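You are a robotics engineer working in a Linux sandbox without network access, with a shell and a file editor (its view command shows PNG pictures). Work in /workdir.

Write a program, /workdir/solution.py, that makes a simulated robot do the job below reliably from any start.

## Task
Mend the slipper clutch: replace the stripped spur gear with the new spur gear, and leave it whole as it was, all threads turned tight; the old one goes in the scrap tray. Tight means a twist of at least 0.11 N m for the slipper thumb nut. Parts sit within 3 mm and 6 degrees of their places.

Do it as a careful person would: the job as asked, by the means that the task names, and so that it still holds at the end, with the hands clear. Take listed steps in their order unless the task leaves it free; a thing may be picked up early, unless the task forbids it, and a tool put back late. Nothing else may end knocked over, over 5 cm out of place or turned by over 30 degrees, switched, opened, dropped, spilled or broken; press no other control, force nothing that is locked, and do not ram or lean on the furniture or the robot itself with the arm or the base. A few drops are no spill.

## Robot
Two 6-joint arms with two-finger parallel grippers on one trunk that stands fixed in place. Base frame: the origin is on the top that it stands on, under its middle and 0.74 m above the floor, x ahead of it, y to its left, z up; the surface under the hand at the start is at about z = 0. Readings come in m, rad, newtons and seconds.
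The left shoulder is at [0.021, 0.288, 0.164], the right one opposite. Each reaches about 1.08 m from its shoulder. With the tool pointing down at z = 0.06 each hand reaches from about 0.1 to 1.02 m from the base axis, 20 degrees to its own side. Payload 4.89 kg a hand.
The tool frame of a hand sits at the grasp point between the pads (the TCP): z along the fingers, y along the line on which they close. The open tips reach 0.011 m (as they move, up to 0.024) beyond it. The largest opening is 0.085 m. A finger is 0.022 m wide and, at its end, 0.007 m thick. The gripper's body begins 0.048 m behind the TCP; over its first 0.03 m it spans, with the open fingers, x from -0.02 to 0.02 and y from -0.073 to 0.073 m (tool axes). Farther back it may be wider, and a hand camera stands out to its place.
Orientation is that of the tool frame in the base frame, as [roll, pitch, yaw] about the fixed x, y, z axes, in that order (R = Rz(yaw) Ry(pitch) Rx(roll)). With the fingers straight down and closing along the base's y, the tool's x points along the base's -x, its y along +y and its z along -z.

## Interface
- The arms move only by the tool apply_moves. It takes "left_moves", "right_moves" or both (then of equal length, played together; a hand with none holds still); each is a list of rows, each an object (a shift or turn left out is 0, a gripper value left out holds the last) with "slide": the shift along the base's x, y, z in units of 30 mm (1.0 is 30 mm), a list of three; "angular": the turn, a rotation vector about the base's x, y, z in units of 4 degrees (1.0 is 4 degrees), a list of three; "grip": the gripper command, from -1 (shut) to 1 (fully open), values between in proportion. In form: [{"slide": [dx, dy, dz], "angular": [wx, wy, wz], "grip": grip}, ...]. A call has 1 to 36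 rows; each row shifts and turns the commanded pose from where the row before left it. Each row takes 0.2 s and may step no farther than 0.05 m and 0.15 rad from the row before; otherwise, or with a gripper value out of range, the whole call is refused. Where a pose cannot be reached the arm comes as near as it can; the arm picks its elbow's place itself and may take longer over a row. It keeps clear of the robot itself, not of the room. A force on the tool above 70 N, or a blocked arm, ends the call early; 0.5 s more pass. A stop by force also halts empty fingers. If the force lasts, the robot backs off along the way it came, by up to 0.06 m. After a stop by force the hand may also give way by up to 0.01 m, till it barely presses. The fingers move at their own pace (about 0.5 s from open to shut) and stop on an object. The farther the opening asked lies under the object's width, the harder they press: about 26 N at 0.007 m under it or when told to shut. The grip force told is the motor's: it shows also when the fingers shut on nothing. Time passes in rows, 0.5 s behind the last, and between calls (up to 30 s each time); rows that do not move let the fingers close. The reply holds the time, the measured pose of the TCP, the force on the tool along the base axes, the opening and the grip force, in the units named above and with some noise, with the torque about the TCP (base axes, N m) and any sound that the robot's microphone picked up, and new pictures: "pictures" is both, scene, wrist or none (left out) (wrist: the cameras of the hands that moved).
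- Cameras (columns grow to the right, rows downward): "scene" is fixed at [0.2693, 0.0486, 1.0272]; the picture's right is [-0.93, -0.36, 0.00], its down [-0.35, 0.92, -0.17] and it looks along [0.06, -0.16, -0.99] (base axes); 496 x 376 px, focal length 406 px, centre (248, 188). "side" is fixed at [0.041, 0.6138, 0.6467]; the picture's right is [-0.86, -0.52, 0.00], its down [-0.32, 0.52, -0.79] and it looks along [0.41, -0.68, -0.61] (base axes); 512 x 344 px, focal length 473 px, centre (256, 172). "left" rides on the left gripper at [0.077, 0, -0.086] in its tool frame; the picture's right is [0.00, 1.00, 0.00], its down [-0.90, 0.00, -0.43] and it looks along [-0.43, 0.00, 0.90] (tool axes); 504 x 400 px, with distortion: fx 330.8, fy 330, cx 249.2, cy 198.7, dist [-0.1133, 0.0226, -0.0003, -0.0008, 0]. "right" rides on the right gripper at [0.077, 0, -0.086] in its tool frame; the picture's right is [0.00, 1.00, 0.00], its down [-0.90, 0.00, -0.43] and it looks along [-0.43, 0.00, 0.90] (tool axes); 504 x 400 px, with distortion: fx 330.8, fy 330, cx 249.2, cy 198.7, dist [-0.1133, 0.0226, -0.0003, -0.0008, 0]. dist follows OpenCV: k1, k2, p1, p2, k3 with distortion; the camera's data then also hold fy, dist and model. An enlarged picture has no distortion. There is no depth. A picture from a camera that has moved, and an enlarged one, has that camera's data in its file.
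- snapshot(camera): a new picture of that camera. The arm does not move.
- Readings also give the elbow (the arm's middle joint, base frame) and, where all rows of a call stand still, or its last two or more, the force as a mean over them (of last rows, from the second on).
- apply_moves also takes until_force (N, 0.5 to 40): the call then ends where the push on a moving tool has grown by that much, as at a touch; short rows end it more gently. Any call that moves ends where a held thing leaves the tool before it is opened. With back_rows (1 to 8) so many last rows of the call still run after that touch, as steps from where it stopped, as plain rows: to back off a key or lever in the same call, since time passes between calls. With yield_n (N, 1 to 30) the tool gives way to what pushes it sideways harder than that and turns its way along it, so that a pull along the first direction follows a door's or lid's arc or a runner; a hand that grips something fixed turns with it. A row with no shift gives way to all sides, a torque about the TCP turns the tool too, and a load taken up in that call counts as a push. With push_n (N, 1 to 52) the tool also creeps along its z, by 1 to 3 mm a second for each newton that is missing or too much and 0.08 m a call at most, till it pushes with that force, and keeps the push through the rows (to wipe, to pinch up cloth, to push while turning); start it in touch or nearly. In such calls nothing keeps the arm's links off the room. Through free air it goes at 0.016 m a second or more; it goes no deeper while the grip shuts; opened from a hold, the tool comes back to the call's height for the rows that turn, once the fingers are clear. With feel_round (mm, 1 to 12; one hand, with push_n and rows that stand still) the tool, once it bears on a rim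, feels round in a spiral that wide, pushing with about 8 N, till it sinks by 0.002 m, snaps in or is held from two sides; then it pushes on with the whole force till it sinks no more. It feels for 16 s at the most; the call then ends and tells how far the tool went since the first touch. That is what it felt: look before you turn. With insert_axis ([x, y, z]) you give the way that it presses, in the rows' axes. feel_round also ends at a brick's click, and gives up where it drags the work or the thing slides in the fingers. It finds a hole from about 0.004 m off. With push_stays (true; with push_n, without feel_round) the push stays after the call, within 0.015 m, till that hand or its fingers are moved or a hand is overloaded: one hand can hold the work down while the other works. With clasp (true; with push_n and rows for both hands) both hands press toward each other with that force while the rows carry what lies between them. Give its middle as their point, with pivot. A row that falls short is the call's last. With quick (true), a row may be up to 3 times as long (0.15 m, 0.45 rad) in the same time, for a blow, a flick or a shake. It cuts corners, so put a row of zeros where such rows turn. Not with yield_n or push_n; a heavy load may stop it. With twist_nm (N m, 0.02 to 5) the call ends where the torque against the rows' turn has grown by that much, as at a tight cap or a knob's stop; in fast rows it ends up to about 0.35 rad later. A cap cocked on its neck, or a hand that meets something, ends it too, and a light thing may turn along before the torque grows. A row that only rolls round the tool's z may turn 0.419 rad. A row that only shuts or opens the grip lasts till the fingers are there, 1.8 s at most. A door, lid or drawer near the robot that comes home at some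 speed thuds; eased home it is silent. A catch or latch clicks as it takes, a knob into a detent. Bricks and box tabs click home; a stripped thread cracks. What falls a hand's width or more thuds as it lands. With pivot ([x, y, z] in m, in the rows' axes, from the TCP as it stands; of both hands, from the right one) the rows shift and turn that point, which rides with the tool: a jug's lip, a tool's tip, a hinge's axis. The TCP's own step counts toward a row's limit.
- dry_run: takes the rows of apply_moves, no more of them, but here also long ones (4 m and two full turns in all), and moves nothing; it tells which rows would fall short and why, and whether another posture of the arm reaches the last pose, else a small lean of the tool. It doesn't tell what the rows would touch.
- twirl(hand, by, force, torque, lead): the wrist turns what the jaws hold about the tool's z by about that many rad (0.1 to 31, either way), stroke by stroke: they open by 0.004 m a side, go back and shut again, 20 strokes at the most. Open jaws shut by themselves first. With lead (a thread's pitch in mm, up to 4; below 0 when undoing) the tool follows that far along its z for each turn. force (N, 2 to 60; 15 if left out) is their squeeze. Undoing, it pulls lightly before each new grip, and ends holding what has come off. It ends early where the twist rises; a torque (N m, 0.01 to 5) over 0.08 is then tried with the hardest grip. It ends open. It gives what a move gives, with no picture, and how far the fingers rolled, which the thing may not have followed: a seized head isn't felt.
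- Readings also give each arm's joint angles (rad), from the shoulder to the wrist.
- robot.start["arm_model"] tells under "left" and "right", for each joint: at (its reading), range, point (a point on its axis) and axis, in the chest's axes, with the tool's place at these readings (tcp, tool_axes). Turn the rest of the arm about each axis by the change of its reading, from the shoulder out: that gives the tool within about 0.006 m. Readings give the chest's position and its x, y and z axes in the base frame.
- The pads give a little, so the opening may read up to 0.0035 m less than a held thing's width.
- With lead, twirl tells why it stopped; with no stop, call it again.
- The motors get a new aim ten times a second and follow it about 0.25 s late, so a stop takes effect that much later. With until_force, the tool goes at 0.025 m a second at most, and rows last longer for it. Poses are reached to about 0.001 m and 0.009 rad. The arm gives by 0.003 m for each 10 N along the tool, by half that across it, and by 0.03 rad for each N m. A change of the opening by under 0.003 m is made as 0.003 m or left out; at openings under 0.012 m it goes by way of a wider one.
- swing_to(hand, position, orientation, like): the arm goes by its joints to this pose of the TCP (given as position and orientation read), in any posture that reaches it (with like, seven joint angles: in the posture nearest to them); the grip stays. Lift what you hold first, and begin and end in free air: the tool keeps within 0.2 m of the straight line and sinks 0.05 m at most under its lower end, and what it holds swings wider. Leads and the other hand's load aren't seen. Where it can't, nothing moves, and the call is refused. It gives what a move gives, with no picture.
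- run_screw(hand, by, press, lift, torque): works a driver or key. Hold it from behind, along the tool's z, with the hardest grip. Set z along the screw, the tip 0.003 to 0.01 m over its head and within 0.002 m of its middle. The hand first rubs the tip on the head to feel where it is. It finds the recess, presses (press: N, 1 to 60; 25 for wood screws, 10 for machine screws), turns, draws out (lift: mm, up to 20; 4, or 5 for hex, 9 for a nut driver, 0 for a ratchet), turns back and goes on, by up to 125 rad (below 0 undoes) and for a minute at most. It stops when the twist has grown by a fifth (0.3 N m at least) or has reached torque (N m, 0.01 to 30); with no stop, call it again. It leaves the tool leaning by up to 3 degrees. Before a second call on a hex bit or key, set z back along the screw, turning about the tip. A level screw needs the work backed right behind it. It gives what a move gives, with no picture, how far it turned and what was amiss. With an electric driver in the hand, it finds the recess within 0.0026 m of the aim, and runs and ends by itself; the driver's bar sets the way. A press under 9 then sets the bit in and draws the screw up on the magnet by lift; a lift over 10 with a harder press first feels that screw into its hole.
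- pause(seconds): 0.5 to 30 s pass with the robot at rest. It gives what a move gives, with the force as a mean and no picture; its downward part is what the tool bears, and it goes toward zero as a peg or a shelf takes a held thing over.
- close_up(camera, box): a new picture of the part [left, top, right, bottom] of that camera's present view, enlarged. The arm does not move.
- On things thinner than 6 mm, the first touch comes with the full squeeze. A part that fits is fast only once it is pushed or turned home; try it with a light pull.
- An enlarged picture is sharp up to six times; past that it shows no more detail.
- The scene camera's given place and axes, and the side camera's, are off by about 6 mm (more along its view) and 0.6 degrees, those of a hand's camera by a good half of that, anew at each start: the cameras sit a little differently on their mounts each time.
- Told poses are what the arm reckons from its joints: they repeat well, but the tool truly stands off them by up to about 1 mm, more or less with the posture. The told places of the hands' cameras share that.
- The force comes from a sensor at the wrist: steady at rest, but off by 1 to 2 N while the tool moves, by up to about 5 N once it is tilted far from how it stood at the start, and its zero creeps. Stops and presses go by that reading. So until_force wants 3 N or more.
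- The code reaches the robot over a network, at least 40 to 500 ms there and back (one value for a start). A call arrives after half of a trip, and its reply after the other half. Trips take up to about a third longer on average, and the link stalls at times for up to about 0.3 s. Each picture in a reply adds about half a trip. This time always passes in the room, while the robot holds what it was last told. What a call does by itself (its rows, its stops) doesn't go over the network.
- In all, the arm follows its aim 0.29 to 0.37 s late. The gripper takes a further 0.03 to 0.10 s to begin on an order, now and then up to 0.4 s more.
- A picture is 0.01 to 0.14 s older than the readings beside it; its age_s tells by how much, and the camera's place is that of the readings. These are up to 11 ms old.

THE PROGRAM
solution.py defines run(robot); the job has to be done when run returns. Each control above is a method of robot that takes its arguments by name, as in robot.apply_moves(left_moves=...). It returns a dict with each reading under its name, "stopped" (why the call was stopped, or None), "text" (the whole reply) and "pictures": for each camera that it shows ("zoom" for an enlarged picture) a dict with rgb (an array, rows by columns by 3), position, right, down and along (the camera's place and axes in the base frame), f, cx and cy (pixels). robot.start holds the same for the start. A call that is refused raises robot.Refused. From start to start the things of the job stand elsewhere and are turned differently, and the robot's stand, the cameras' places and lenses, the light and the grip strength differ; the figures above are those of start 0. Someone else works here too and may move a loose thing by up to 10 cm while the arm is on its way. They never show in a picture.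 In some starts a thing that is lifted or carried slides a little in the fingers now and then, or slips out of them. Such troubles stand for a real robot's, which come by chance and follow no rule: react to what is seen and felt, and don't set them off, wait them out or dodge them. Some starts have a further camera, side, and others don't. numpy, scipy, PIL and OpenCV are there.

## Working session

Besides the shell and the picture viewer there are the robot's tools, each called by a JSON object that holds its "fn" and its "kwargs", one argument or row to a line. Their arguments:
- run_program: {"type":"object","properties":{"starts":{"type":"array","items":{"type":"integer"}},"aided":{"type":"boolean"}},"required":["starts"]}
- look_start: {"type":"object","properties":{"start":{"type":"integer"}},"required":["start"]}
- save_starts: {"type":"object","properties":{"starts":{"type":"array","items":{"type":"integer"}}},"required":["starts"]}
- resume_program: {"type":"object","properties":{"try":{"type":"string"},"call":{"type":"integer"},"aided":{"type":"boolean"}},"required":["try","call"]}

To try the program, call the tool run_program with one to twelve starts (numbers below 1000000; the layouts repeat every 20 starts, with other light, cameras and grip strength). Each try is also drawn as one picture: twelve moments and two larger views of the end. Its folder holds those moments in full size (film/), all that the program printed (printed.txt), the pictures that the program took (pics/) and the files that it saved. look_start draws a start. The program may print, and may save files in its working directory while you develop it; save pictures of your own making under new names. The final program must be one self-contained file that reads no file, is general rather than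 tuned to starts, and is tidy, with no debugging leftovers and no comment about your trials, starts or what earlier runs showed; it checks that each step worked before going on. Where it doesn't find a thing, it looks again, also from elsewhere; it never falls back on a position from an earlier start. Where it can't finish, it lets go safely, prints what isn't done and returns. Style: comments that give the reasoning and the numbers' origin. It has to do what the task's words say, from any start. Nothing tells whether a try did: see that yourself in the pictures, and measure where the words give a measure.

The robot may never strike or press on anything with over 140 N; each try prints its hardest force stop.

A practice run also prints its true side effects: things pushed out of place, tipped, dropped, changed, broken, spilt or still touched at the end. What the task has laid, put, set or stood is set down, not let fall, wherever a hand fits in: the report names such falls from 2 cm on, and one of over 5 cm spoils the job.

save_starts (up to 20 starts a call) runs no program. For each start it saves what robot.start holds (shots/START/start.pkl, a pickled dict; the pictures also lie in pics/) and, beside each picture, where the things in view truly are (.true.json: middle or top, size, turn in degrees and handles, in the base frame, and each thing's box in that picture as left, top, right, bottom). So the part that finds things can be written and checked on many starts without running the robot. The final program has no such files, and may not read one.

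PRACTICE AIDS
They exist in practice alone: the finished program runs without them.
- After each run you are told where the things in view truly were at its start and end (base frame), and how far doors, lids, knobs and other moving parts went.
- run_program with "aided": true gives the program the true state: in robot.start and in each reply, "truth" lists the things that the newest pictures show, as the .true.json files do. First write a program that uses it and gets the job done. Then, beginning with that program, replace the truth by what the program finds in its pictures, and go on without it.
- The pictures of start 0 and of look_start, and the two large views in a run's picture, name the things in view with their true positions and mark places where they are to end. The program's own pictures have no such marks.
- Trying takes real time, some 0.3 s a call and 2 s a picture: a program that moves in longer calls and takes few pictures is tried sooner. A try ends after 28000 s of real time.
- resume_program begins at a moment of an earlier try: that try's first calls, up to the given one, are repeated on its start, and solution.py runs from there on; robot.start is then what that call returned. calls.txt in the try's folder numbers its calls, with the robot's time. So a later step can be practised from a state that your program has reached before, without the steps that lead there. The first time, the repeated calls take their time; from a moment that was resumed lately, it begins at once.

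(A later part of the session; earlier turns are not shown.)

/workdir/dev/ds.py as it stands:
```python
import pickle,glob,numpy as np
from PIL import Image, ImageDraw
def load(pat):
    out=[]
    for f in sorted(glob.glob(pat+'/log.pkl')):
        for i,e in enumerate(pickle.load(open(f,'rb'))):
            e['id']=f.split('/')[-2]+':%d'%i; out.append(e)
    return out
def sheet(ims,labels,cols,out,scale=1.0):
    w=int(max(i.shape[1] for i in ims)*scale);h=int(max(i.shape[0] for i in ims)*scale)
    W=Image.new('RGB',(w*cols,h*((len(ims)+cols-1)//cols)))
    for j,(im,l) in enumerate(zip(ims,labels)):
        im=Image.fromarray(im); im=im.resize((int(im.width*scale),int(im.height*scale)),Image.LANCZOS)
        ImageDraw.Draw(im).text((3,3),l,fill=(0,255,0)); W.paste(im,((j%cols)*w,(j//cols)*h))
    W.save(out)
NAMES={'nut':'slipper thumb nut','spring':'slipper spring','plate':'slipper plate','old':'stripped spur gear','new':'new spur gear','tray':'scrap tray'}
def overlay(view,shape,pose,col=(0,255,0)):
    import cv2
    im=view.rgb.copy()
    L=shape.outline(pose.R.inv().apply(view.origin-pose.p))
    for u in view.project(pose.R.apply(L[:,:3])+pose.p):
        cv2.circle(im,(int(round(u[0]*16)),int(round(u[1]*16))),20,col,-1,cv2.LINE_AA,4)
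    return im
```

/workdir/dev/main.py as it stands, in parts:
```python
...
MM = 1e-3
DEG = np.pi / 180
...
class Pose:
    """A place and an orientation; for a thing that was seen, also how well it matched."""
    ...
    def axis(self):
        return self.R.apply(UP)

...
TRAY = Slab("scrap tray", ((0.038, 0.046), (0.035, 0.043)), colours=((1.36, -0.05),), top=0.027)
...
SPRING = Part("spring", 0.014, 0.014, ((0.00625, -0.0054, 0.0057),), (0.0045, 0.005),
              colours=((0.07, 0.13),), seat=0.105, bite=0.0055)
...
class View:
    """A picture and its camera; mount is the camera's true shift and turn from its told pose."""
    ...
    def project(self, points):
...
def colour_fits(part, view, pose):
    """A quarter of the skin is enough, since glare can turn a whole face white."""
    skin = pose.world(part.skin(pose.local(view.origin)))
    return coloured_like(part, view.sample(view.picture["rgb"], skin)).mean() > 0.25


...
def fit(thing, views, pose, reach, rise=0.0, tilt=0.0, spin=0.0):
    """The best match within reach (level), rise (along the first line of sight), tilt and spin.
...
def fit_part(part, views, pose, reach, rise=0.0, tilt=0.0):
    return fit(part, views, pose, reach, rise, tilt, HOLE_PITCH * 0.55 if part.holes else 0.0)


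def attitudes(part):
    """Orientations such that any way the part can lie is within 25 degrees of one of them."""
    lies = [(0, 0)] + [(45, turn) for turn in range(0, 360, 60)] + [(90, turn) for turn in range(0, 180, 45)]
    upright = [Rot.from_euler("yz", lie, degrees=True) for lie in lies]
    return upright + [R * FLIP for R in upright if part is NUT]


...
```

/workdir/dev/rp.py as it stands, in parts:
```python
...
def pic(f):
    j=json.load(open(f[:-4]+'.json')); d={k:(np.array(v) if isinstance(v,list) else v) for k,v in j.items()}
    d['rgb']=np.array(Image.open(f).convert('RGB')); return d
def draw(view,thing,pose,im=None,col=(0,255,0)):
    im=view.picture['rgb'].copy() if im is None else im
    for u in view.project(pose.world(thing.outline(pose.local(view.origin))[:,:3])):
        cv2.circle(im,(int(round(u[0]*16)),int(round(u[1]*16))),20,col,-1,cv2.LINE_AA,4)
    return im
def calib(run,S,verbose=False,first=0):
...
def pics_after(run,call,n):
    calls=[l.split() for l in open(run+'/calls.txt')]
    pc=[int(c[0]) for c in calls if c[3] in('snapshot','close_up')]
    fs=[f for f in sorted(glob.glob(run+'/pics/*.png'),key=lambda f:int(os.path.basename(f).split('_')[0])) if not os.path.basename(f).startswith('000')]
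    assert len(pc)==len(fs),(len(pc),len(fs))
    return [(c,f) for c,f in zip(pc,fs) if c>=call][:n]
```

View /workdir/dev/v.png

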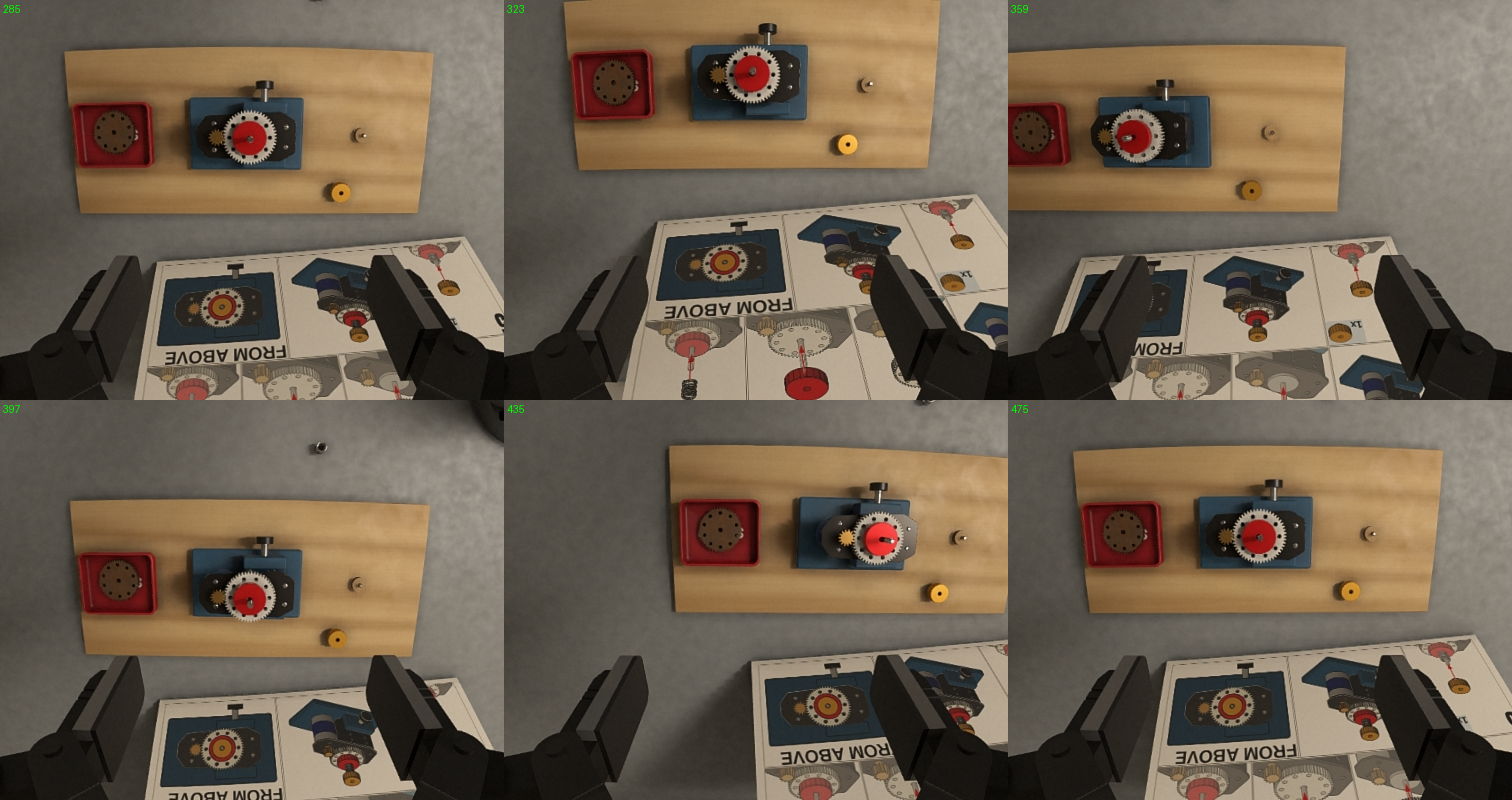

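```bash
cd /workdir && cat > dev/t4.py <<'EOF'
import sys; sys.path.insert(0,'dev')
from rp import *
run='runs/026_start102'; S=np.array([0.312,0.082,0])
mount,_=calib(run,S)
true=S+[-0.1606,0.0808,0.007]
ims=[];labs=[]
for c,f in pics_after(run,398,1)+pics_after(run,402,3)+pics_after(run,1290,20):
    v=View(pic(f),mount); px=v.project(true)
    if 'zoom' not in f or (px<0).any() or (px>[504,400]).any(): continue
    res=[fit_part(SPRING,[v],Pose(true,R),6*MM,0.007,25*DEG) for R in attitudes(SPRING)]
    b=max(res,key=lambda r:r.score)
    print(c,[round(float(r.score),2) for r in res],(b.p-true)/MM,np.arccos(b.axis[2])/DEG, colour_fits(SPRING,v,res[0]))
    ims+= [v.picture['rgb'],draw(v,SPRING,b,draw(v,SPRING,res[0]),(255,0,0))]; labs+=[str(c)]*2
sheet(ims[:12],labs,4,'dev/v.png',0.8)
EOF
python3 dev/t4.py
```

```text
398 [0.55, 0.45, 0.57, 0.56, 0.43, 0.44, 0.48, 0.5, 0.44, 0.47, 0.4] [ 3.44 -7.13  6.48] 29.54223465455901 True
407 [0.59, 0.46, 0.48, 0.49, 0.54, 0.49, 0.46, 0.57, 0.41, 0.34, 0.34] [ 1.17 -0.1  -4.93] 4.248709791601724 True
410 [0.49, 0.48, 0.53, 0.55, 0.45, 0.42, 0.47, 0.45, 0.38, 0.48, 0.46] [ 0.21 -4.13  1.46] 46.35948237654538 True
1293 [0.53, 0.45, 0.58, 0.57, 0.43, 0.43, 0.5, 0.49, 0.45, 0.46, 0.42] [ 3.76 -7.22  6.87] 30.097569092542013 True
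1302 [0.59, 0.46, 0.48, 0.48, 0.51, 0.43, 0.47, 0.57, 0.4, 0.32, 0.34] [ 1.06 -0.09 -2.65] 4.121719639226347 True
1305 [0.5, 0.45, 0.54, 0.54, 0.4, 0.44, 0.47, 0.46, 0.39, 0.49, 0.45] [ 0.51 -4.09  2.76] 47.46400437302531 True
1308 [0.57, 0.52, 0.46, 0.45, 0.48, 0.38, 0.44, 0.52, 0.43, 0.33, 0.36] [-2.9  -0.91 -3.97] 8.86567458948506 True
```

View /workdir/dev/v.png

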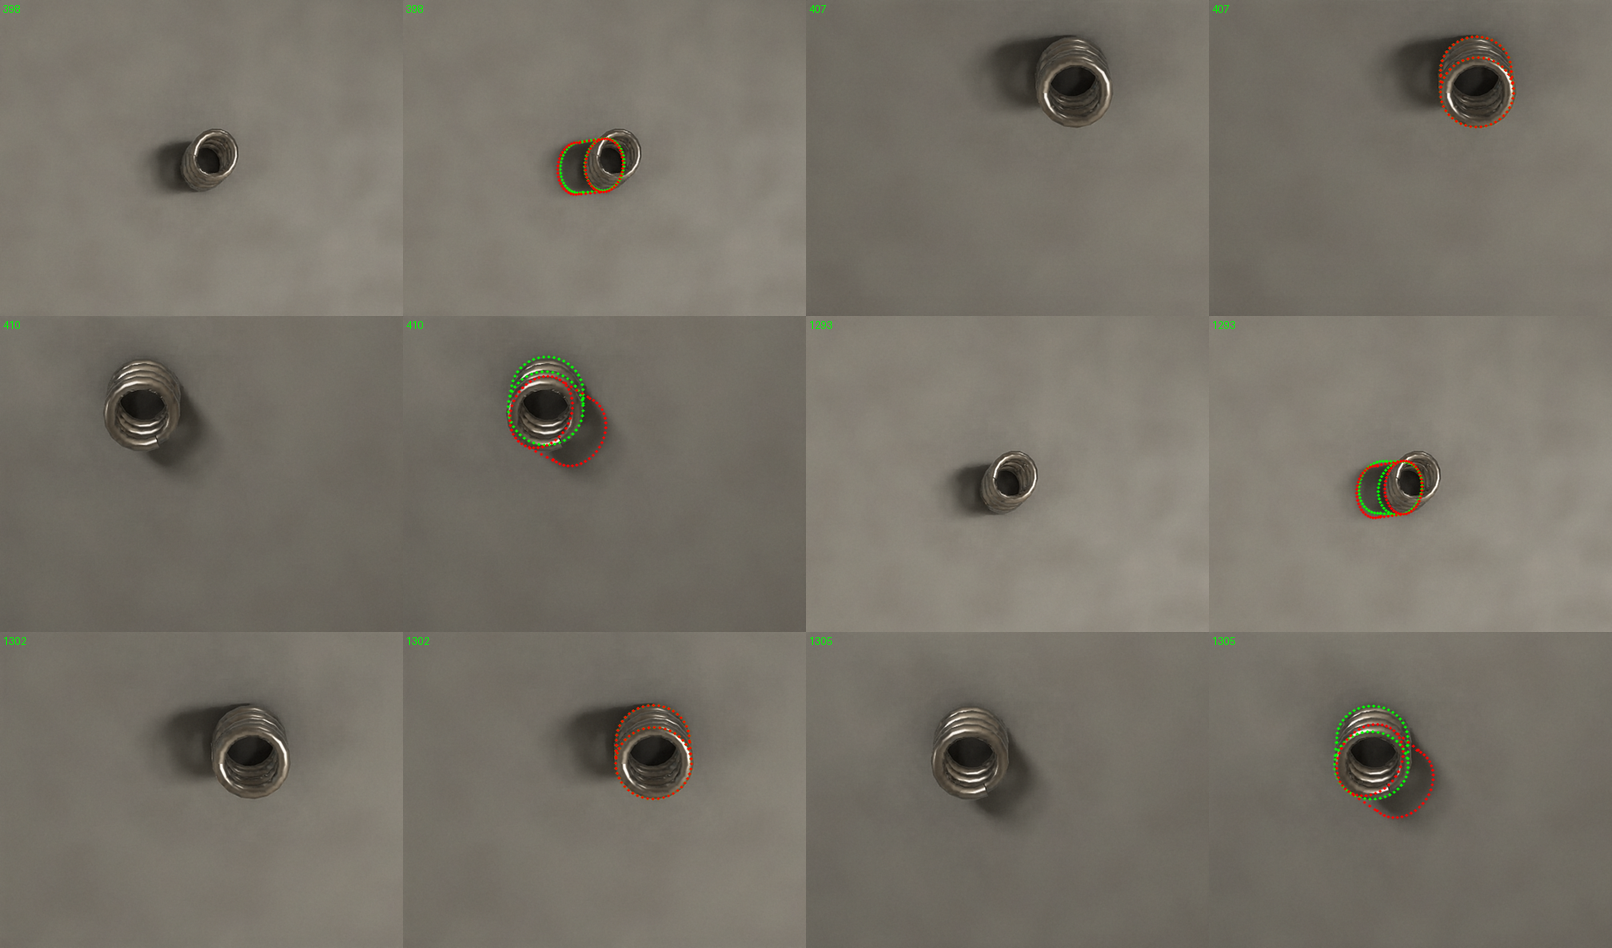

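```bash
cd /workdir/runs && for d in 023_start114 023_start124 023_start143 023_start133 026_start109; do echo $d; grep -E "find_tray|stripped gear ->|set_down.* -1[56][0-9]\.|scrapped" $d/out.txt | cut -c1-170; done; for s in 111 115 117 120; do echo == $s; grep -v -E "colour|SHORT" 026_start$s/out.txt | sed -n '/^fitting the plate/,/MOVED thumb/p' | cut -c1-170 | head -48; done
```

```text
023_start114
  find_tray #38 t=54  -> [  -0.2 -160.2   27. ] tilt 0 yaw -0 sc 0.92
  plan_grasp #135 t=375 stripped gear -> [  0.    0.  102.4] tilt 180 yaw 90 sc 0.00 0.0650
  see #141 t=385 stripped gear -> [-0.3  0.  85. ] tilt 0 yaw 18 sc 0.67 | err [-0.1 -0.2  0. ] tilt 0
  see #143 t=389 stripped gear -> [-0.2 -0.  85. ] tilt 0 yaw 18 sc 0.64 | err [-0.  -0.3  0. ] tilt 0
  set_down #159 t=420 [  -2.6 -160.1   32.7] tilt 180 yaw 180 sc 0.00 -> [  -1.7 -160.4   17.2] tilt 0 yaw 107 sc 0.00
  scrapped #162 t=423  -> True
  find_tray #312 t=844  -> [  -1.2 -159.8   27. ] tilt 0 yaw -0 sc 0.94
  scrapped #313 t=844  -> True
023_start124
  find_tray #38 t=48  -> [   0.2 -160.2   27. ] tilt 0 yaw 0 sc 0.85
  plan_grasp #134 t=371 stripped gear -> [  0.    0.  102.4] tilt 180 yaw 90 sc 0.00 0.0650
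  see #140 t=380 stripped gear -> [-0.4 -0.  85. ] tilt 0 yaw -18 sc 0.63 | err [ 0.5 -0.4  0. ] tilt 0
  see #142 t=384 stripped gear -> [-0.5  0.2 85. ] tilt 0 yaw -18 sc 0.59 | err [ 0.4 -0.1  0. ] tilt 0
  set_down #156 t=412 [  -5.5 -159.1   33.7] tilt 180 yaw -180 sc 0.00 -> [  -5.3 -160.    15.9] tilt 0 yaw 72 sc 0.00
  scrapped #159 t=415  -> True
  find_tray #316 t=822  -> [   0.9 -161.4   27. ] tilt 0 yaw 0 sc 0.87
  scrapped #317 t=822  -> True
023_start143
  find_tray #38 t=45  -> [   0.  -161.9   27. ] tilt 0 yaw -0 sc 0.91
  plan_grasp #138 t=363 stripped gear -> [  0.    0.  102.4] tilt 180 yaw 90 sc 0.00 0.0650
  see #144 t=372 stripped gear -> [-0.   0.2 85. ] tilt 0 yaw 18 sc 0.68 | err [0.4 0.6 0. ] tilt 0
  see #146 t=375 stripped gear -> [-0.3  0.1 85. ] tilt 0 yaw 18 sc 0.66 | err [0.1 0.6 0. ] tilt 0
  set_down #165 t=406 [   3.3 -159.2   32.9] tilt 180 yaw 1 sc 0.00 -> [   3.3 -159.7   16.1] tilt 0 yaw -72 sc 0.00
  scrapped #168 t=409  -> True
  find_tray #365 t=869  -> [   0.2 -162.4   27. ] tilt 0 yaw -0 sc 0.92
  scrapped #366 t=869  -> True
023_start133
  find_tray #38 t=48  -> [  -0.7 -160.5   27. ] tilt 0 yaw 0 sc 0.86
  plan_grasp #133 t=359 stripped gear -> [  0.    0.  102.4] tilt 180 yaw 90 sc 0.00 0.0650
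  see #139 t=368 stripped gear -> [ 0.   0.2 85. ] tilt 0 yaw -18 sc 0.60 | err [ 0.  -0.2  0. ] tilt 0
  see #141 t=372 stripped gear -> [ 0.3 -0.4 85. ] tilt 0 yaw -18 sc 0.58 | err [ 0.3 -0.8  0. ] tilt 0
  set_down #159 t=403 [  -2.7 -159.8   33.4] tilt 180 yaw 180 sc 0.00 -> [  -3.3 -159.3   16. ] tilt 0 yaw 72 sc 0.00
  scrapped #162 t=406  -> True
  find_tray #314 t=812  -> [  -0.8 -161.1   27. ] tilt 0 yaw 0 sc 0.88
  scrapped #315 t=812  -> True
026_start109
  find_tray #38 t=41  -> [   0.8 -160.6   27. ] tilt 0 yaw 0 sc 0.92
  plan_grasp #133 t=344 stripped gear -> [  0.    0.  102.4] tilt 180 yaw 90 sc 0.00 0.0650
  see #139 t=352 stripped gear -> [-0.3  0.1 85. ] tilt 0 yaw 18 sc 0.65 | err [-0.8  0.4  0. ] tilt 0
  see #141 t=355 stripped gear -> [-0.   0.4 85. ] tilt 0 yaw 18 sc 0.62 | err [-0.6  0.7  0. ] tilt 0
  set_down #155 t=381 [  -5.5 -159.8   33.8] tilt 180 yaw 180 sc 0.00 -> [  -4.6 -159.6   16. ] tilt 0 yaw 108 sc 0.00
  scrapped #158 t=384  -> True
  find_tray #406 t=935  -> [   0.6 -160.    27. ] tilt 0 yaw 0 sc 0.94
  scrapped #407 t=935  -> True
== 111
fitting the plate: the hand was stopped on its way
  see #206 t=480 new gear -> [-0.4 -0.2 85. ] tilt 0 yaw -19 sc 0.67 | err [1.  0.5 0. ] tilt 0
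  see #208 t=482 plate -> [  1.4  -0.5 130.1] tilt 1 yaw 0 sc 0.76 | err [ 0.4 -0.  -0.9] tilt 0
  see #218 t=499 plate -> [ 0.3  0.5 93.5] tilt 0 yaw 0 sc 0.77 | err [ 0.3 -0.  -0.5] tilt 0
  plan_grasp #219 t=499 spring -> [-73.6  96.1  34.3] tilt 180 yaw 90 sc 0.00 0.0280
  see #224 t=508 spring -> None
fitting the spring: the spring is not where it should be
  identify #229 t=515 spring -> [-25.2   1.4 107.7] tilt 93 yaw 180 sc 0.44 | err [-35.2 -99.1  91.7] tilt 0
  identify #230 t=515 spring -> [-18.3  21.9  65. ] tilt 91 yaw -179 sc 0.49 | err [-28.3 -78.7  49. ] tilt 0
  identify #231 t=515 spring -> [21.1 21.4 64.1] tilt 83 yaw -1 sc 0.50 | err [ 11.1 -79.1  48.1] tilt 0
  identify #232 t=515 spring -> [-15.1 -20.6 121.1] tilt 91 yaw -178 sc 0.49 | err [ -25.1 -121.1  105.1] tilt 0
  identify #233 t=515 spring -> [  9.9 -20.6  74.2] tilt 94 yaw -78 sc 0.36 | err [  -0.1 -121.1   58.2] tilt 0
  measure #244 t=534 spring -> None
  measure #254 t=552 spring -> None
  measure #264 t=568 spring -> None
  identify #267 t=579 spring -> [ 27.1   2.7 125.6] tilt 92 yaw -180 sc 0.38 | err [ 17.1 -97.8 109.6] tilt 0
  identify #268 t=579 spring -> [ -8.8 -26.2  68.6] tilt 97 yaw -127 sc 0.38 | err [ -18.7 -126.7   52.6] tilt 0
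  identify #269 t=579 spring -> [ 23.1  13.3 123.5] tilt 93 yaw -179 sc 0.47 | err [ 13.1 -87.2 107.5] tilt 0
  identify #270 t=579 spring -> [  4.4 -20.8  73.5] tilt 90 yaw -80 sc 0.33 | err [  -5.6 -121.3   57.5] tilt 0
  identify #271 t=579 spring -> [ 17.8 -22.3  72.7] tilt 93 yaw 178 sc 0.44 | err [   7.8 -122.8   56.7] tilt 0
  measure #282 t=598 spring -> None
  measure #292 t=617 spring -> None
  measure #302 t=635 spring -> None
  identify #305 t=647 spring -> [-14.7 -14.3 112.1] tilt 93 yaw -178 sc 0.50 | err [ -24.7 -114.8   96.1] tilt 0
  identify #306 t=647 spring -> [ -6.2  30.8 117. ] tilt 72 yaw -47 sc 0.36 | err [-16.2 -69.8 101. ] tilt 0
  identify #307 t=647 spring -> [-20.4  -1.8  78.2] tilt 88 yaw -4 sc 0.49 | err [ -30.4 -102.4   62.2] tilt 0
  identify #308 t=647 spring -> [ 13.  -18.1 107.6] tilt 83 yaw -1 sc 0.54 | err [   3.  -118.7   91.6] tilt 0
  identify #309 t=647 spring -> [-18.8   9.5  89. ] tilt 86 yaw -6 sc 0.39 | err [-28.8 -91.1  73. ] tilt 0
  measure #320 t=666 spring -> None
  measure #330 t=688 spring -> None
  measure #340 t=704 spring -> None
  identify #343 t=714 spring -> [-26.4   4.2 113. ] tilt 82 yaw -0 sc 0.56 | err [-36.4 -96.3  97. ] tilt 0
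  identify #344 t=714 spring -> [-19.4 -24.1  98.8] tilt 81 yaw 1 sc 0.50 | err [ -29.4 -124.6   82.8] tilt 0
  identify #345 t=714 spring -> [ 15.5 106.8  -5. ] tilt 7 yaw -0 sc 0.67 | err [  5.5   6.3 -21. ] tilt 0
  identify #346 t=714 spring -> [22.3 21.8 74.5] tilt 73 yaw 0 sc 0.48 | err [ 12.3 -78.8  58.5] tilt 0
  identify #347 t=714 spring -> [-23.9  18.9 113.6] tilt 81 yaw 2 sc 0.45 | err [-33.8 -81.7  97.6] tilt 0
  measure #358 t=731 spring -> None
  measure #368 t=749 spring -> None
  measure #378 t=767 spring -> [  9.7 101.6  16. ] tilt 0 yaw -0 sc 0.69 | err [-0.3  1.1  0. ] tilt 0
  plan_grasp #379 t=767 spring -> [  9.7 101.6  34.3] tilt 180 yaw 90 sc 0.00 0.0280
  see #384 t=779 spring -> [ 10.1 101.5  16. ] tilt 0 yaw -0 sc 0.88 | err [0.1 1.  0. ] tilt 0
  see #386 t=783 spring -> [ 10.2 101.9  16. ] tilt 0 yaw -0 sc 0.79 | err [0.2 1.3 0. ] tilt 0
  see #395 t=800 plate -> [-0.   0.4 93.5] tilt 0 yaw 0 sc 0.75 | err [ 0.  -0.1 -0.5] tilt 0
  see #397 t=802 spring -> [  1.2  -1.  133.7] tilt 0 yaw -1 sc 0.70 | err [ 0.2  0.9 -0.3] tilt 0
  see #402 t=812 spring -> [  0.   -0.6 105. ] tilt 0 yaw 0 sc 0.77 | err [0.1 0.3 0. ] tilt 0
  plan_grasp #403 t=812 thumb nut -> [ 70.2 110.4  35.3] tilt 180 yaw 90 sc 0.00 0.0380
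  see #408 t=821 thumb nut -> [ 70.5 110.7  16. ] tilt 0 yaw 0 sc 0.76 | err [0.5 0.6 0. ] tilt 0
  see #410 t=824 thumb nut -> [ 70.5 110.4  16. ] tilt 0 yaw 0 sc 0.90 | err [0.5 0.3 0. ] tilt 0
== 115
fitting the plate: the plate is not where it should be
  identify #211 t=535 plate -> [  87.2 -172.9   12.1] tilt 0 yaw 0 sc 0.83 | err [ 1.1 -0.2 -1.9] tilt 0
  measure #222 t=551 plate -> [  86.  -172.6   13.5] tilt 0 yaw -0 sc 0.83 | err [-0.   0.1 -0.5] tilt 0
  plan_grasp #223 t=551 plate -> [  86.  -172.6   33.5] tilt 180 yaw 158 sc 0.00 0.0460
  see #228 t=565 plate -> None
fitting the plate: the plate is not where it should be
  identify #233 t=571 plate -> [  71.4 -146.4   12.7] tilt 0 yaw -0 sc 0.84 | err [ 1.4  0.3 -1.3] tilt 0
  measure #244 t=586 plate -> [  70.4 -146.5   13.5] tilt 0 yaw 0 sc 0.85 | err [ 0.4  0.2 -0.5] tilt 0
  plan_grasp #245 t=586 plate -> [  70.4 -146.5   33.5] tilt 180 yaw 158 sc 0.00 0.0460
  see #250 t=601 plate -> [  70.6 -146.6   13.5] tilt 0 yaw 0 sc 0.79 | err [ 0.5  0.1 -0.5] tilt 0
  see #252 t=604 plate -> [  70.6 -146.6   13.5] tilt 0 yaw 0 sc 0.77 | err [ 0.6  0.1 -0.5] tilt 0
  see #260 t=624 new gear -> [ 0.  -0.4 85. ] tilt 0 yaw -18 sc 0.65 | err [-0.   0.3  0. ] tilt 0
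  see #262 t=626 plate -> [ -0.2   0.3 132.3] tilt 0 yaw -67 sc 0.65 | err [-0.2  0.6  0.3] tilt 0
  see #272 t=646 plate -> [ 0.2 -0.1 93.5] tilt 0 yaw 0 sc 0.74 | err [ 0.2  0.2 -0.5] tilt 0
  plan_grasp #273 t=646 spring -> [75.4 33.4 34.3] tilt 180 yaw 158 sc 0.00 0.0280
  see #278 t=657 spring -> [75.5 33.2 16. ] tilt 0 yaw 0 sc 0.83 | err [0.5 0.4 0. ] tilt 0
  see #280 t=661 spring -> [75.4 33.4 16. ] tilt 0 yaw 0 sc 0.73 | err [0.4 0.7 0. ] tilt 0
MOVED spring to [11. 79.] clear 10 rise 0 floor 9 call 291
  plan_grasp #292 t=690 spring -> [75.4 33.4 34.3] tilt 180 yaw 158 sc 0.00 0.0280
  see #297 t=701 spring -> None
fitting the spring: the spring is not where it should be
  identify #302 t=707 spring -> [ 15.5  87.8 -15. ] tilt 13 yaw -0 sc 0.70 | err [  3.5   9.1 -31. ] tilt 0
  identify #303 t=707 spring -> [-19.3  21.8  77.4] tilt 90 yaw -178 sc 0.51 | err [-31.3 -56.9  61.4] tilt 0
  identify #304 t=707 spring -> [-26.5  -0.7  95.8] tilt 95 yaw -93 sc 0.32 | err [-38.5 -79.5  79.8] tilt 0
  identify #305 t=707 spring -> [ 7.7 22.2 67.8] tilt 86 yaw 57 sc 0.32 | err [ -4.3 -56.5  51.8] tilt 0
  identify #306 t=707 spring -> [ 16.3  10.8 122.7] tilt 83 yaw 7 sc 0.32 | err [  4.3 -67.9 106.7] tilt 0
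  measure #317 t=730 spring -> [11.8 79.  16. ] tilt 0 yaw -5 sc 0.58 | err [-0.2  0.3  0. ] tilt 0
  plan_grasp #318 t=730 spring -> [11.8 79.  34.3] tilt 180 yaw 90 sc 0.00 0.0280
  see #323 t=748 spring -> [12.5 79.  16. ] tilt 0 yaw -5 sc 0.85 | err [0.5 0.2 0. ] tilt 0
  see #325 t=752 spring -> [11.9 79.3 16. ] tilt 0 yaw -5 sc 0.80 | err [-0.1  0.6  0. ] tilt 0
  see #335 t=771 plate -> [ 0.3 -0.1 93.5] tilt 0 yaw 0 sc 0.71 | err [ 0.3  0.2 -0.5] tilt 0
  see #337 t=773 spring -> [  0.4   0.8 134.6] tilt 0 yaw -5 sc 0.64 | err [-0.4 -0.  -0.4] tilt 1
  see #345 t=788 spring -> [ -0.1  -0.  105. ] tilt 0 yaw 0 sc 0.76 | err [0.1 1.2 0. ] tilt 0
  plan_grasp #346 t=788 thumb nut -> [ 69.2 111.9  35.3] tilt 180 yaw 90 sc 0.00 0.0380
  see #351 t=799 thumb nut -> [ 69.3 111.9  16. ] tilt 0 yaw 0 sc 0.73 | err [-0.4  0.1  0. ] tilt 0
  see #353 t=803 thumb nut -> [ 69.3 111.8  16. ] tilt 0 yaw 0 sc 0.88 | err [-0.4  0.   0. ] tilt 0
MOVED thumb nut to [40. 83.] clear 9 rise 0 floor 9 call 365
== 117
fitting the plate: the plate is not where it should be
  identify #224 t=554 plate -> [ 72.7 234.9   3.7] tilt 2 yaw -0 sc 0.72 | err [-0.7 -0.9 -1.3] tilt 0
  measure #235 t=570 plate -> [ 73.2 236.4   4.5] tilt 0 yaw -0 sc 0.61 | err [-0.2  0.7 -0.5] tilt 0
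  plan_grasp #236 t=570 plate -> [ 70.6 242.7  27.9] tilt 160 yaw 113 sc 0.00 0.0460
  see #241 t=591 plate -> [ 73.2 236.2   4.5] tilt 0 yaw -0 sc 0.78 | err [-0.2  0.5 -0.5] tilt 0
  see #243 t=594 plate -> [ 73.5 236.1   4.5] tilt 0 yaw -0 sc 0.74 | err [ 0.1  0.4 -0.5] tilt 0
  see #254 t=617 new gear -> [-0.2 -0.3 85. ] tilt 0 yaw -18 sc 0.64 | err [-0.6 -0.   0. ] tilt 0
  see #256 t=619 plate -> [  0.5  -1.6 129.3] tilt 1 yaw -23 sc 0.63 | err [-0.1 -1.7 -1.7] tilt 1
  set_down #264 t=637 [ 65.4 176.1  39.1] tilt 162 yaw 90 sc 0.00 -> [ 65.8 168.7  12.1] tilt 0 yaw -23 sc 0.00
  see #265 t=637 plate -> [ 65.3 170.5  13.5] tilt 0 yaw 0 sc 0.74 | err [-0.3  0.5 -0.5] tilt 0
fitting the plate: the plate shifted in the fingers
  plan_grasp #267 t=639 plate -> [ 65.3 170.5  33.5] tilt 180 yaw 90 sc 0.00 0.0460
  see #272 t=648 plate -> [ 65.  170.4  13.5] tilt 0 yaw 0 sc 0.77 | err [-0.6  0.4 -0.5] tilt 0
  see #274 t=652 plate -> [ 65.4 170.8  13.5] tilt 0 yaw 0 sc 0.72 | err [-0.2  0.8 -0.5] tilt 0
  see #284 t=673 new gear -> [-0.1  0.  85. ] tilt 0 yaw 18 sc 0.68 | err [-0.7 -0.   0. ] tilt 0
  see #286 t=675 plate -> [ -0.7  -1.  127.2] tilt 1 yaw 0 sc 0.70 | err [-0.4 -1.  -1.8] tilt 0
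  see #293 t=690 plate -> [ 0.4  0.5 93.5] tilt 0 yaw 0 sc 0.69 | err [-0.3  0.5 -0.5] tilt 0
  plan_grasp #294 t=690 spring -> [75.1 94.6 38.1] tilt 180 yaw 90 sc 0.00 0.0280
  see #300 t=701 spring -> None
fitting the spring: the spring is not where it should be
  identify #305 t=708 spring -> [ 59.1 164.8   6.4] tilt 5 yaw -0 sc 0.69 | err [ 1.5  2.8 -9.6] tilt 0
  identify #306 t=708 spring -> [-24.6 -11.7 106.4] tilt 90 yaw -85 sc 0.35 | err [ -82.2 -173.7   90.4] tilt 0
  identify #307 t=708 spring -> [ 14.8 -21.8  91.4] tilt 83 yaw -1 sc 0.48 | err [ -42.9 -183.8   75.4] tilt 0
  identify #308 t=708 spring -> [-15.8 -23.8 112.6] tilt 90 yaw -178 sc 0.49 | err [ -73.4 -185.8   96.6] tilt 0
  identify #309 t=708 spring -> [-18.6  22.3  64.8] tilt 90 yaw -179 sc 0.51 | err [ -76.3 -139.7   48.8] tilt 0
  measure #320 t=730 spring -> [ 57.5 162.4  16. ] tilt 0 yaw -0 sc 0.58 | err [-0.2  0.4  0. ] tilt 0
  plan_grasp #321 t=730 spring -> [ 57.5 162.4  34.3] tilt 180 yaw 90 sc 0.00 0.0280
  see #326 t=747 spring -> [ 57.7 162.2  16. ] tilt 0 yaw -0 sc 0.91 | err [0.  0.2 0. ] tilt 0
  see #328 t=751 spring -> [ 58.3 162.4  16. ] tilt 0 yaw -0 sc 0.80 | err [0.6 0.4 0. ] tilt 0
  see #334 t=766 plate -> [ 0.2  0.7 93.5] tilt 0 yaw 0 sc 0.70 | err [-0.4  0.7 -0.5] tilt 0
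  see #336 t=768 spring -> [  0.3   0.7 135. ] tilt 0 yaw -0 sc 0.62 | err [-0.2  0.4  0. ] tilt 0
  see #343 t=782 spring -> [ -0.1  -0.7 105. ] tilt 0 yaw 0 sc 0.76 | err [-0.5  0.   0. ] tilt 0
  plan_grasp #344 t=782 thumb nut -> [-69.7 106.8  35.3] tilt 180 yaw 90 sc 0.00 0.0380
  see #349 t=792 thumb nut -> [-69.4 106.8  16. ] tilt 0 yaw 0 sc 0.76 | err [0.2 0.5 0. ] tilt 0
  see #351 t=796 thumb nut -> [-69.3 106.9  16. ] tilt 0 yaw 0 sc 0.86 | err [0.3 0.6 0. ] tilt 0
MOVED thumb nut to [-20. 121.] clear 3 rise 0 floor 9 call 363
== 120
fitting the plate: the plate slipped out of the fingers
  identify #212 t=479 plate -> [ 57.5 210.   14.8] tilt 3 yaw -0 sc 0.78 | err [-0.5 -0.6  0.8] tilt 0
  measure #223 t=492 plate -> [ 58.5 210.8  13.5] tilt 0 yaw -0 sc 0.84 | err [ 0.4  0.3 -0.5] tilt 0
  plan_grasp #224 t=492 plate -> [ 58.5 210.8  33.5] tilt 180 yaw 90 sc 0.00 0.0460
  see #229 t=503 plate -> [ 58.3 211.   13.5] tilt 0 yaw -0 sc 0.82 | err [ 0.2  0.5 -0.5] tilt 0
  see #231 t=506 plate -> [ 58.6 210.6  13.5] tilt 0 yaw -0 sc 0.80 | err [ 0.5  0.  -0.5] tilt 0
   apply_moves #237 t=516  [0.3207, 0.1927, 0.0881] [0.8, 0.7, -1.1] [-0.12, 0.11, 0.01] stopped in row 20 (left hand): the held thing left the tool; the comma 
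fitting the plate: the plate slipped out of the fingers
  identify #242 t=522 plate -> [ 57.3 209.7  14.7] tilt 2 yaw -0 sc 0.78 | err [-0.8 -0.8  0.7] tilt 0
  measure #253 t=535 plate -> [ 58.4 211.1  13.5] tilt 0 yaw -0 sc 0.82 | err [ 0.3  0.6 -0.5] tilt 0
  plan_grasp #254 t=535 plate -> [ 58.4 211.1  33.5] tilt 180 yaw 90 sc 0.00 0.0460
  see #259 t=547 plate -> [ 58.5 210.8  13.5] tilt 0 yaw -0 sc 0.82 | err [ 0.4  0.3 -0.5] tilt 0
  see #261 t=550 plate -> [ 58.3 210.8  13.5] tilt 0 yaw -0 sc 0.78 | err [ 0.2  0.2 -0.5] tilt 0
  see #268 t=566 new gear -> [ 0.1 -0.  85. ] tilt 0 yaw 18 sc 0.69 | err [0.  0.5 0. ] tilt 0
  see #270 t=568 plate -> [  0.   -1.1 132.4] tilt 1 yaw -0 sc 0.66 | err [ 0.  -0.6 -0.6] tilt 0
  see #280 t=585 plate -> [-0.4  0.  93.5] tilt 0 yaw 0 sc 0.77 | err [ 0.6 -0.5 -0.5] tilt 0
  plan_grasp #281 t=585 spring -> [74.2 94.8 38. ] tilt 180 yaw 90 sc 0.00 0.0280
  see #286 t=594 spring -> [74.2 94.9 16. ] tilt 0 yaw 0 sc 0.89 | err [ 0.2 -0.6  0. ] tilt 0
  see #288 t=598 spring -> [73.9 94.8 16. ] tilt 0 yaw 0 sc 0.84 | err [-0.  -0.7  0. ] tilt 0
MOVED spring to [ 59. 123.] clear 44 rise 0 floor 9 call 296
  plan_grasp #297 t=620 spring -> [74.2 94.8 38. ] tilt 180 yaw 90 sc 0.00 0.0280
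  see #302 t=629 spring -> None
fitting the spring: the spring is not where it should be
  identify #307 t=635 spring -> [ 60.3 128.   -0.8] tilt 8 yaw -0 sc 0.64 | err [  2.3   4.5 -16.8] tilt 0
  identify #308 t=635 spring -> [-20.   21.4  67.9] tilt 91 yaw -179 sc 0.52 | err [ -78.  -102.2   51.9] tilt 0
  identify #309 t=635 spring -> [-21.4  -8.7  66.8] tilt 90 yaw -174 sc 0.36 | err [ -79.4 -132.2   50.8] tilt 0
  identify #310 t=635 spring -> [  7.3 -21.3  77.8] tilt 92 yaw -85 sc 0.32 | err [ -50.7 -144.9   61.8] tilt 0
  identify #311 t=635 spring -> [-17.7 -23.7  71.7] tilt 91 yaw -178 sc 0.49 | err [ -75.7 -147.2   55.7] tilt 0
  measure #322 t=655 spring -> [ 58. 123.  16.] tilt 0 yaw -0 sc 0.74 | err [ 0.1 -0.5  0. ] tilt 0
  plan_grasp #323 t=655 spring -> [ 58.  123.   34.3] tilt 180 yaw 90 sc 0.00 0.0280
  see #328 t=667 spring -> [ 58.1 122.6  16. ] tilt 0 yaw -0 sc 0.91 | err [ 0.1 -1.   0. ] tilt 0
  see #330 t=670 spring -> [ 58.3 122.7  16. ] tilt 0 yaw -0 sc 0.80 | err [ 0.3 -0.8  0. ] tilt 0
  see #336 t=684 plate -> [-0.1  0.1 93.5] tilt 0 yaw 0 sc 0.75 | err [ 0.9 -0.4 -0.5] tilt 0
  see #338 t=686 spring -> [ -0.2   0.6 134.6] tilt 0 yaw -0 sc 0.67 | err [ 0.7  0.2 -0.4] tilt 1
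  see #347 t=700 spring -> [  0.2   0.  105. ] tilt 0 yaw 0 sc 0.74 | err [ 0.1 -0.3  0. ] tilt 0
  plan_grasp #348 t=700 thumb nut -> [-69.8 109.3  35.3] tilt 180 yaw 90 sc 0.00 0.0380
  see #353 t=710 thumb nut -> [-69.7 108.9  16. ] tilt 0 yaw 0 sc 0.76 | err [ 0.2 -0.4  0. ] tilt 0
  see #355 t=713 thumb nut -> [-69.8 108.7  16. ] tilt 0 yaw 0 sc 0.89 | err [ 0.1 -0.7  0. ] tilt 0
MOVED thumb nut to [17. 78.] clear 4 rise 0 floor 9 call 366
```

```bash
cd /workdir && cat > dev/t5.py <<'EOF'
import sys; sys.path.insert(0,'dev')
from rp import *
for run,S,c0 in (('runs/023_start124',(0.162,-0.018),156),('runs/026_start109',(0.262,0.032),155),('runs/023_start143',(0.212,-0.068),165),('runs/023_start114',(0.262,0.082),159)):
    mount,_=calib(run,S); ims=[]
    true=Pose(np.array([S[0],S[1]-0.16,TRAY.top]))
    for c,f in pics_after(run,c0-11,2):
        v=View(pic(f),mount); t=fit(TRAY,[v],true,5*MM,spin=4*DEG); t2=fit(TRAY,[v],true,1.5*MM,spin=1*DEG)
        print(run,c,(t.p-true.p)/MM,round(t.score,2),(t2.p-true.p)/MM,round(t2.score,2))
        ims.append(draw(v,TRAY,t2,draw(v,TRAY,t,col=(255,255,0))))
    if '124' in run: sheet(ims,['',''],2,'dev/v.png',1.4)
EOF
python3 dev/t5.py
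```

```text
runs/023_start124 148 [-0.69 -0.39  0.  ] 0.62 [-0.69 -0.4   0.  ] 0.62
runs/023_start124 151 [-2.71  0.44  0.  ] 0.43 [-1.5   0.52  0.  ] 0.37
runs/026_start109 147 [-0.95  0.18  0.  ] 0.79 [-0.96  0.19  0.  ] 0.79
runs/026_start109 150 [-3.76  0.54  0.  ] 0.47 [-1.11  0.5   0.  ] 0.44
runs/023_start143 157 [0.86 0.37 0.  ] 0.73 [0.85 0.37 0.  ] 0.73
runs/023_start143 160 [3.16 1.26 0.  ] 0.45 [0.72 1.42 0.  ] 0.43
runs/023_start114 151 [-0.35 -0.69  0.  ] 0.7 [-0.35 -0.68  0.  ] 0.7
runs/023_start114 154 [-2.28 -0.34  0.  ] 0.47 [-0.88 -0.29  0.  ] 0.43
```

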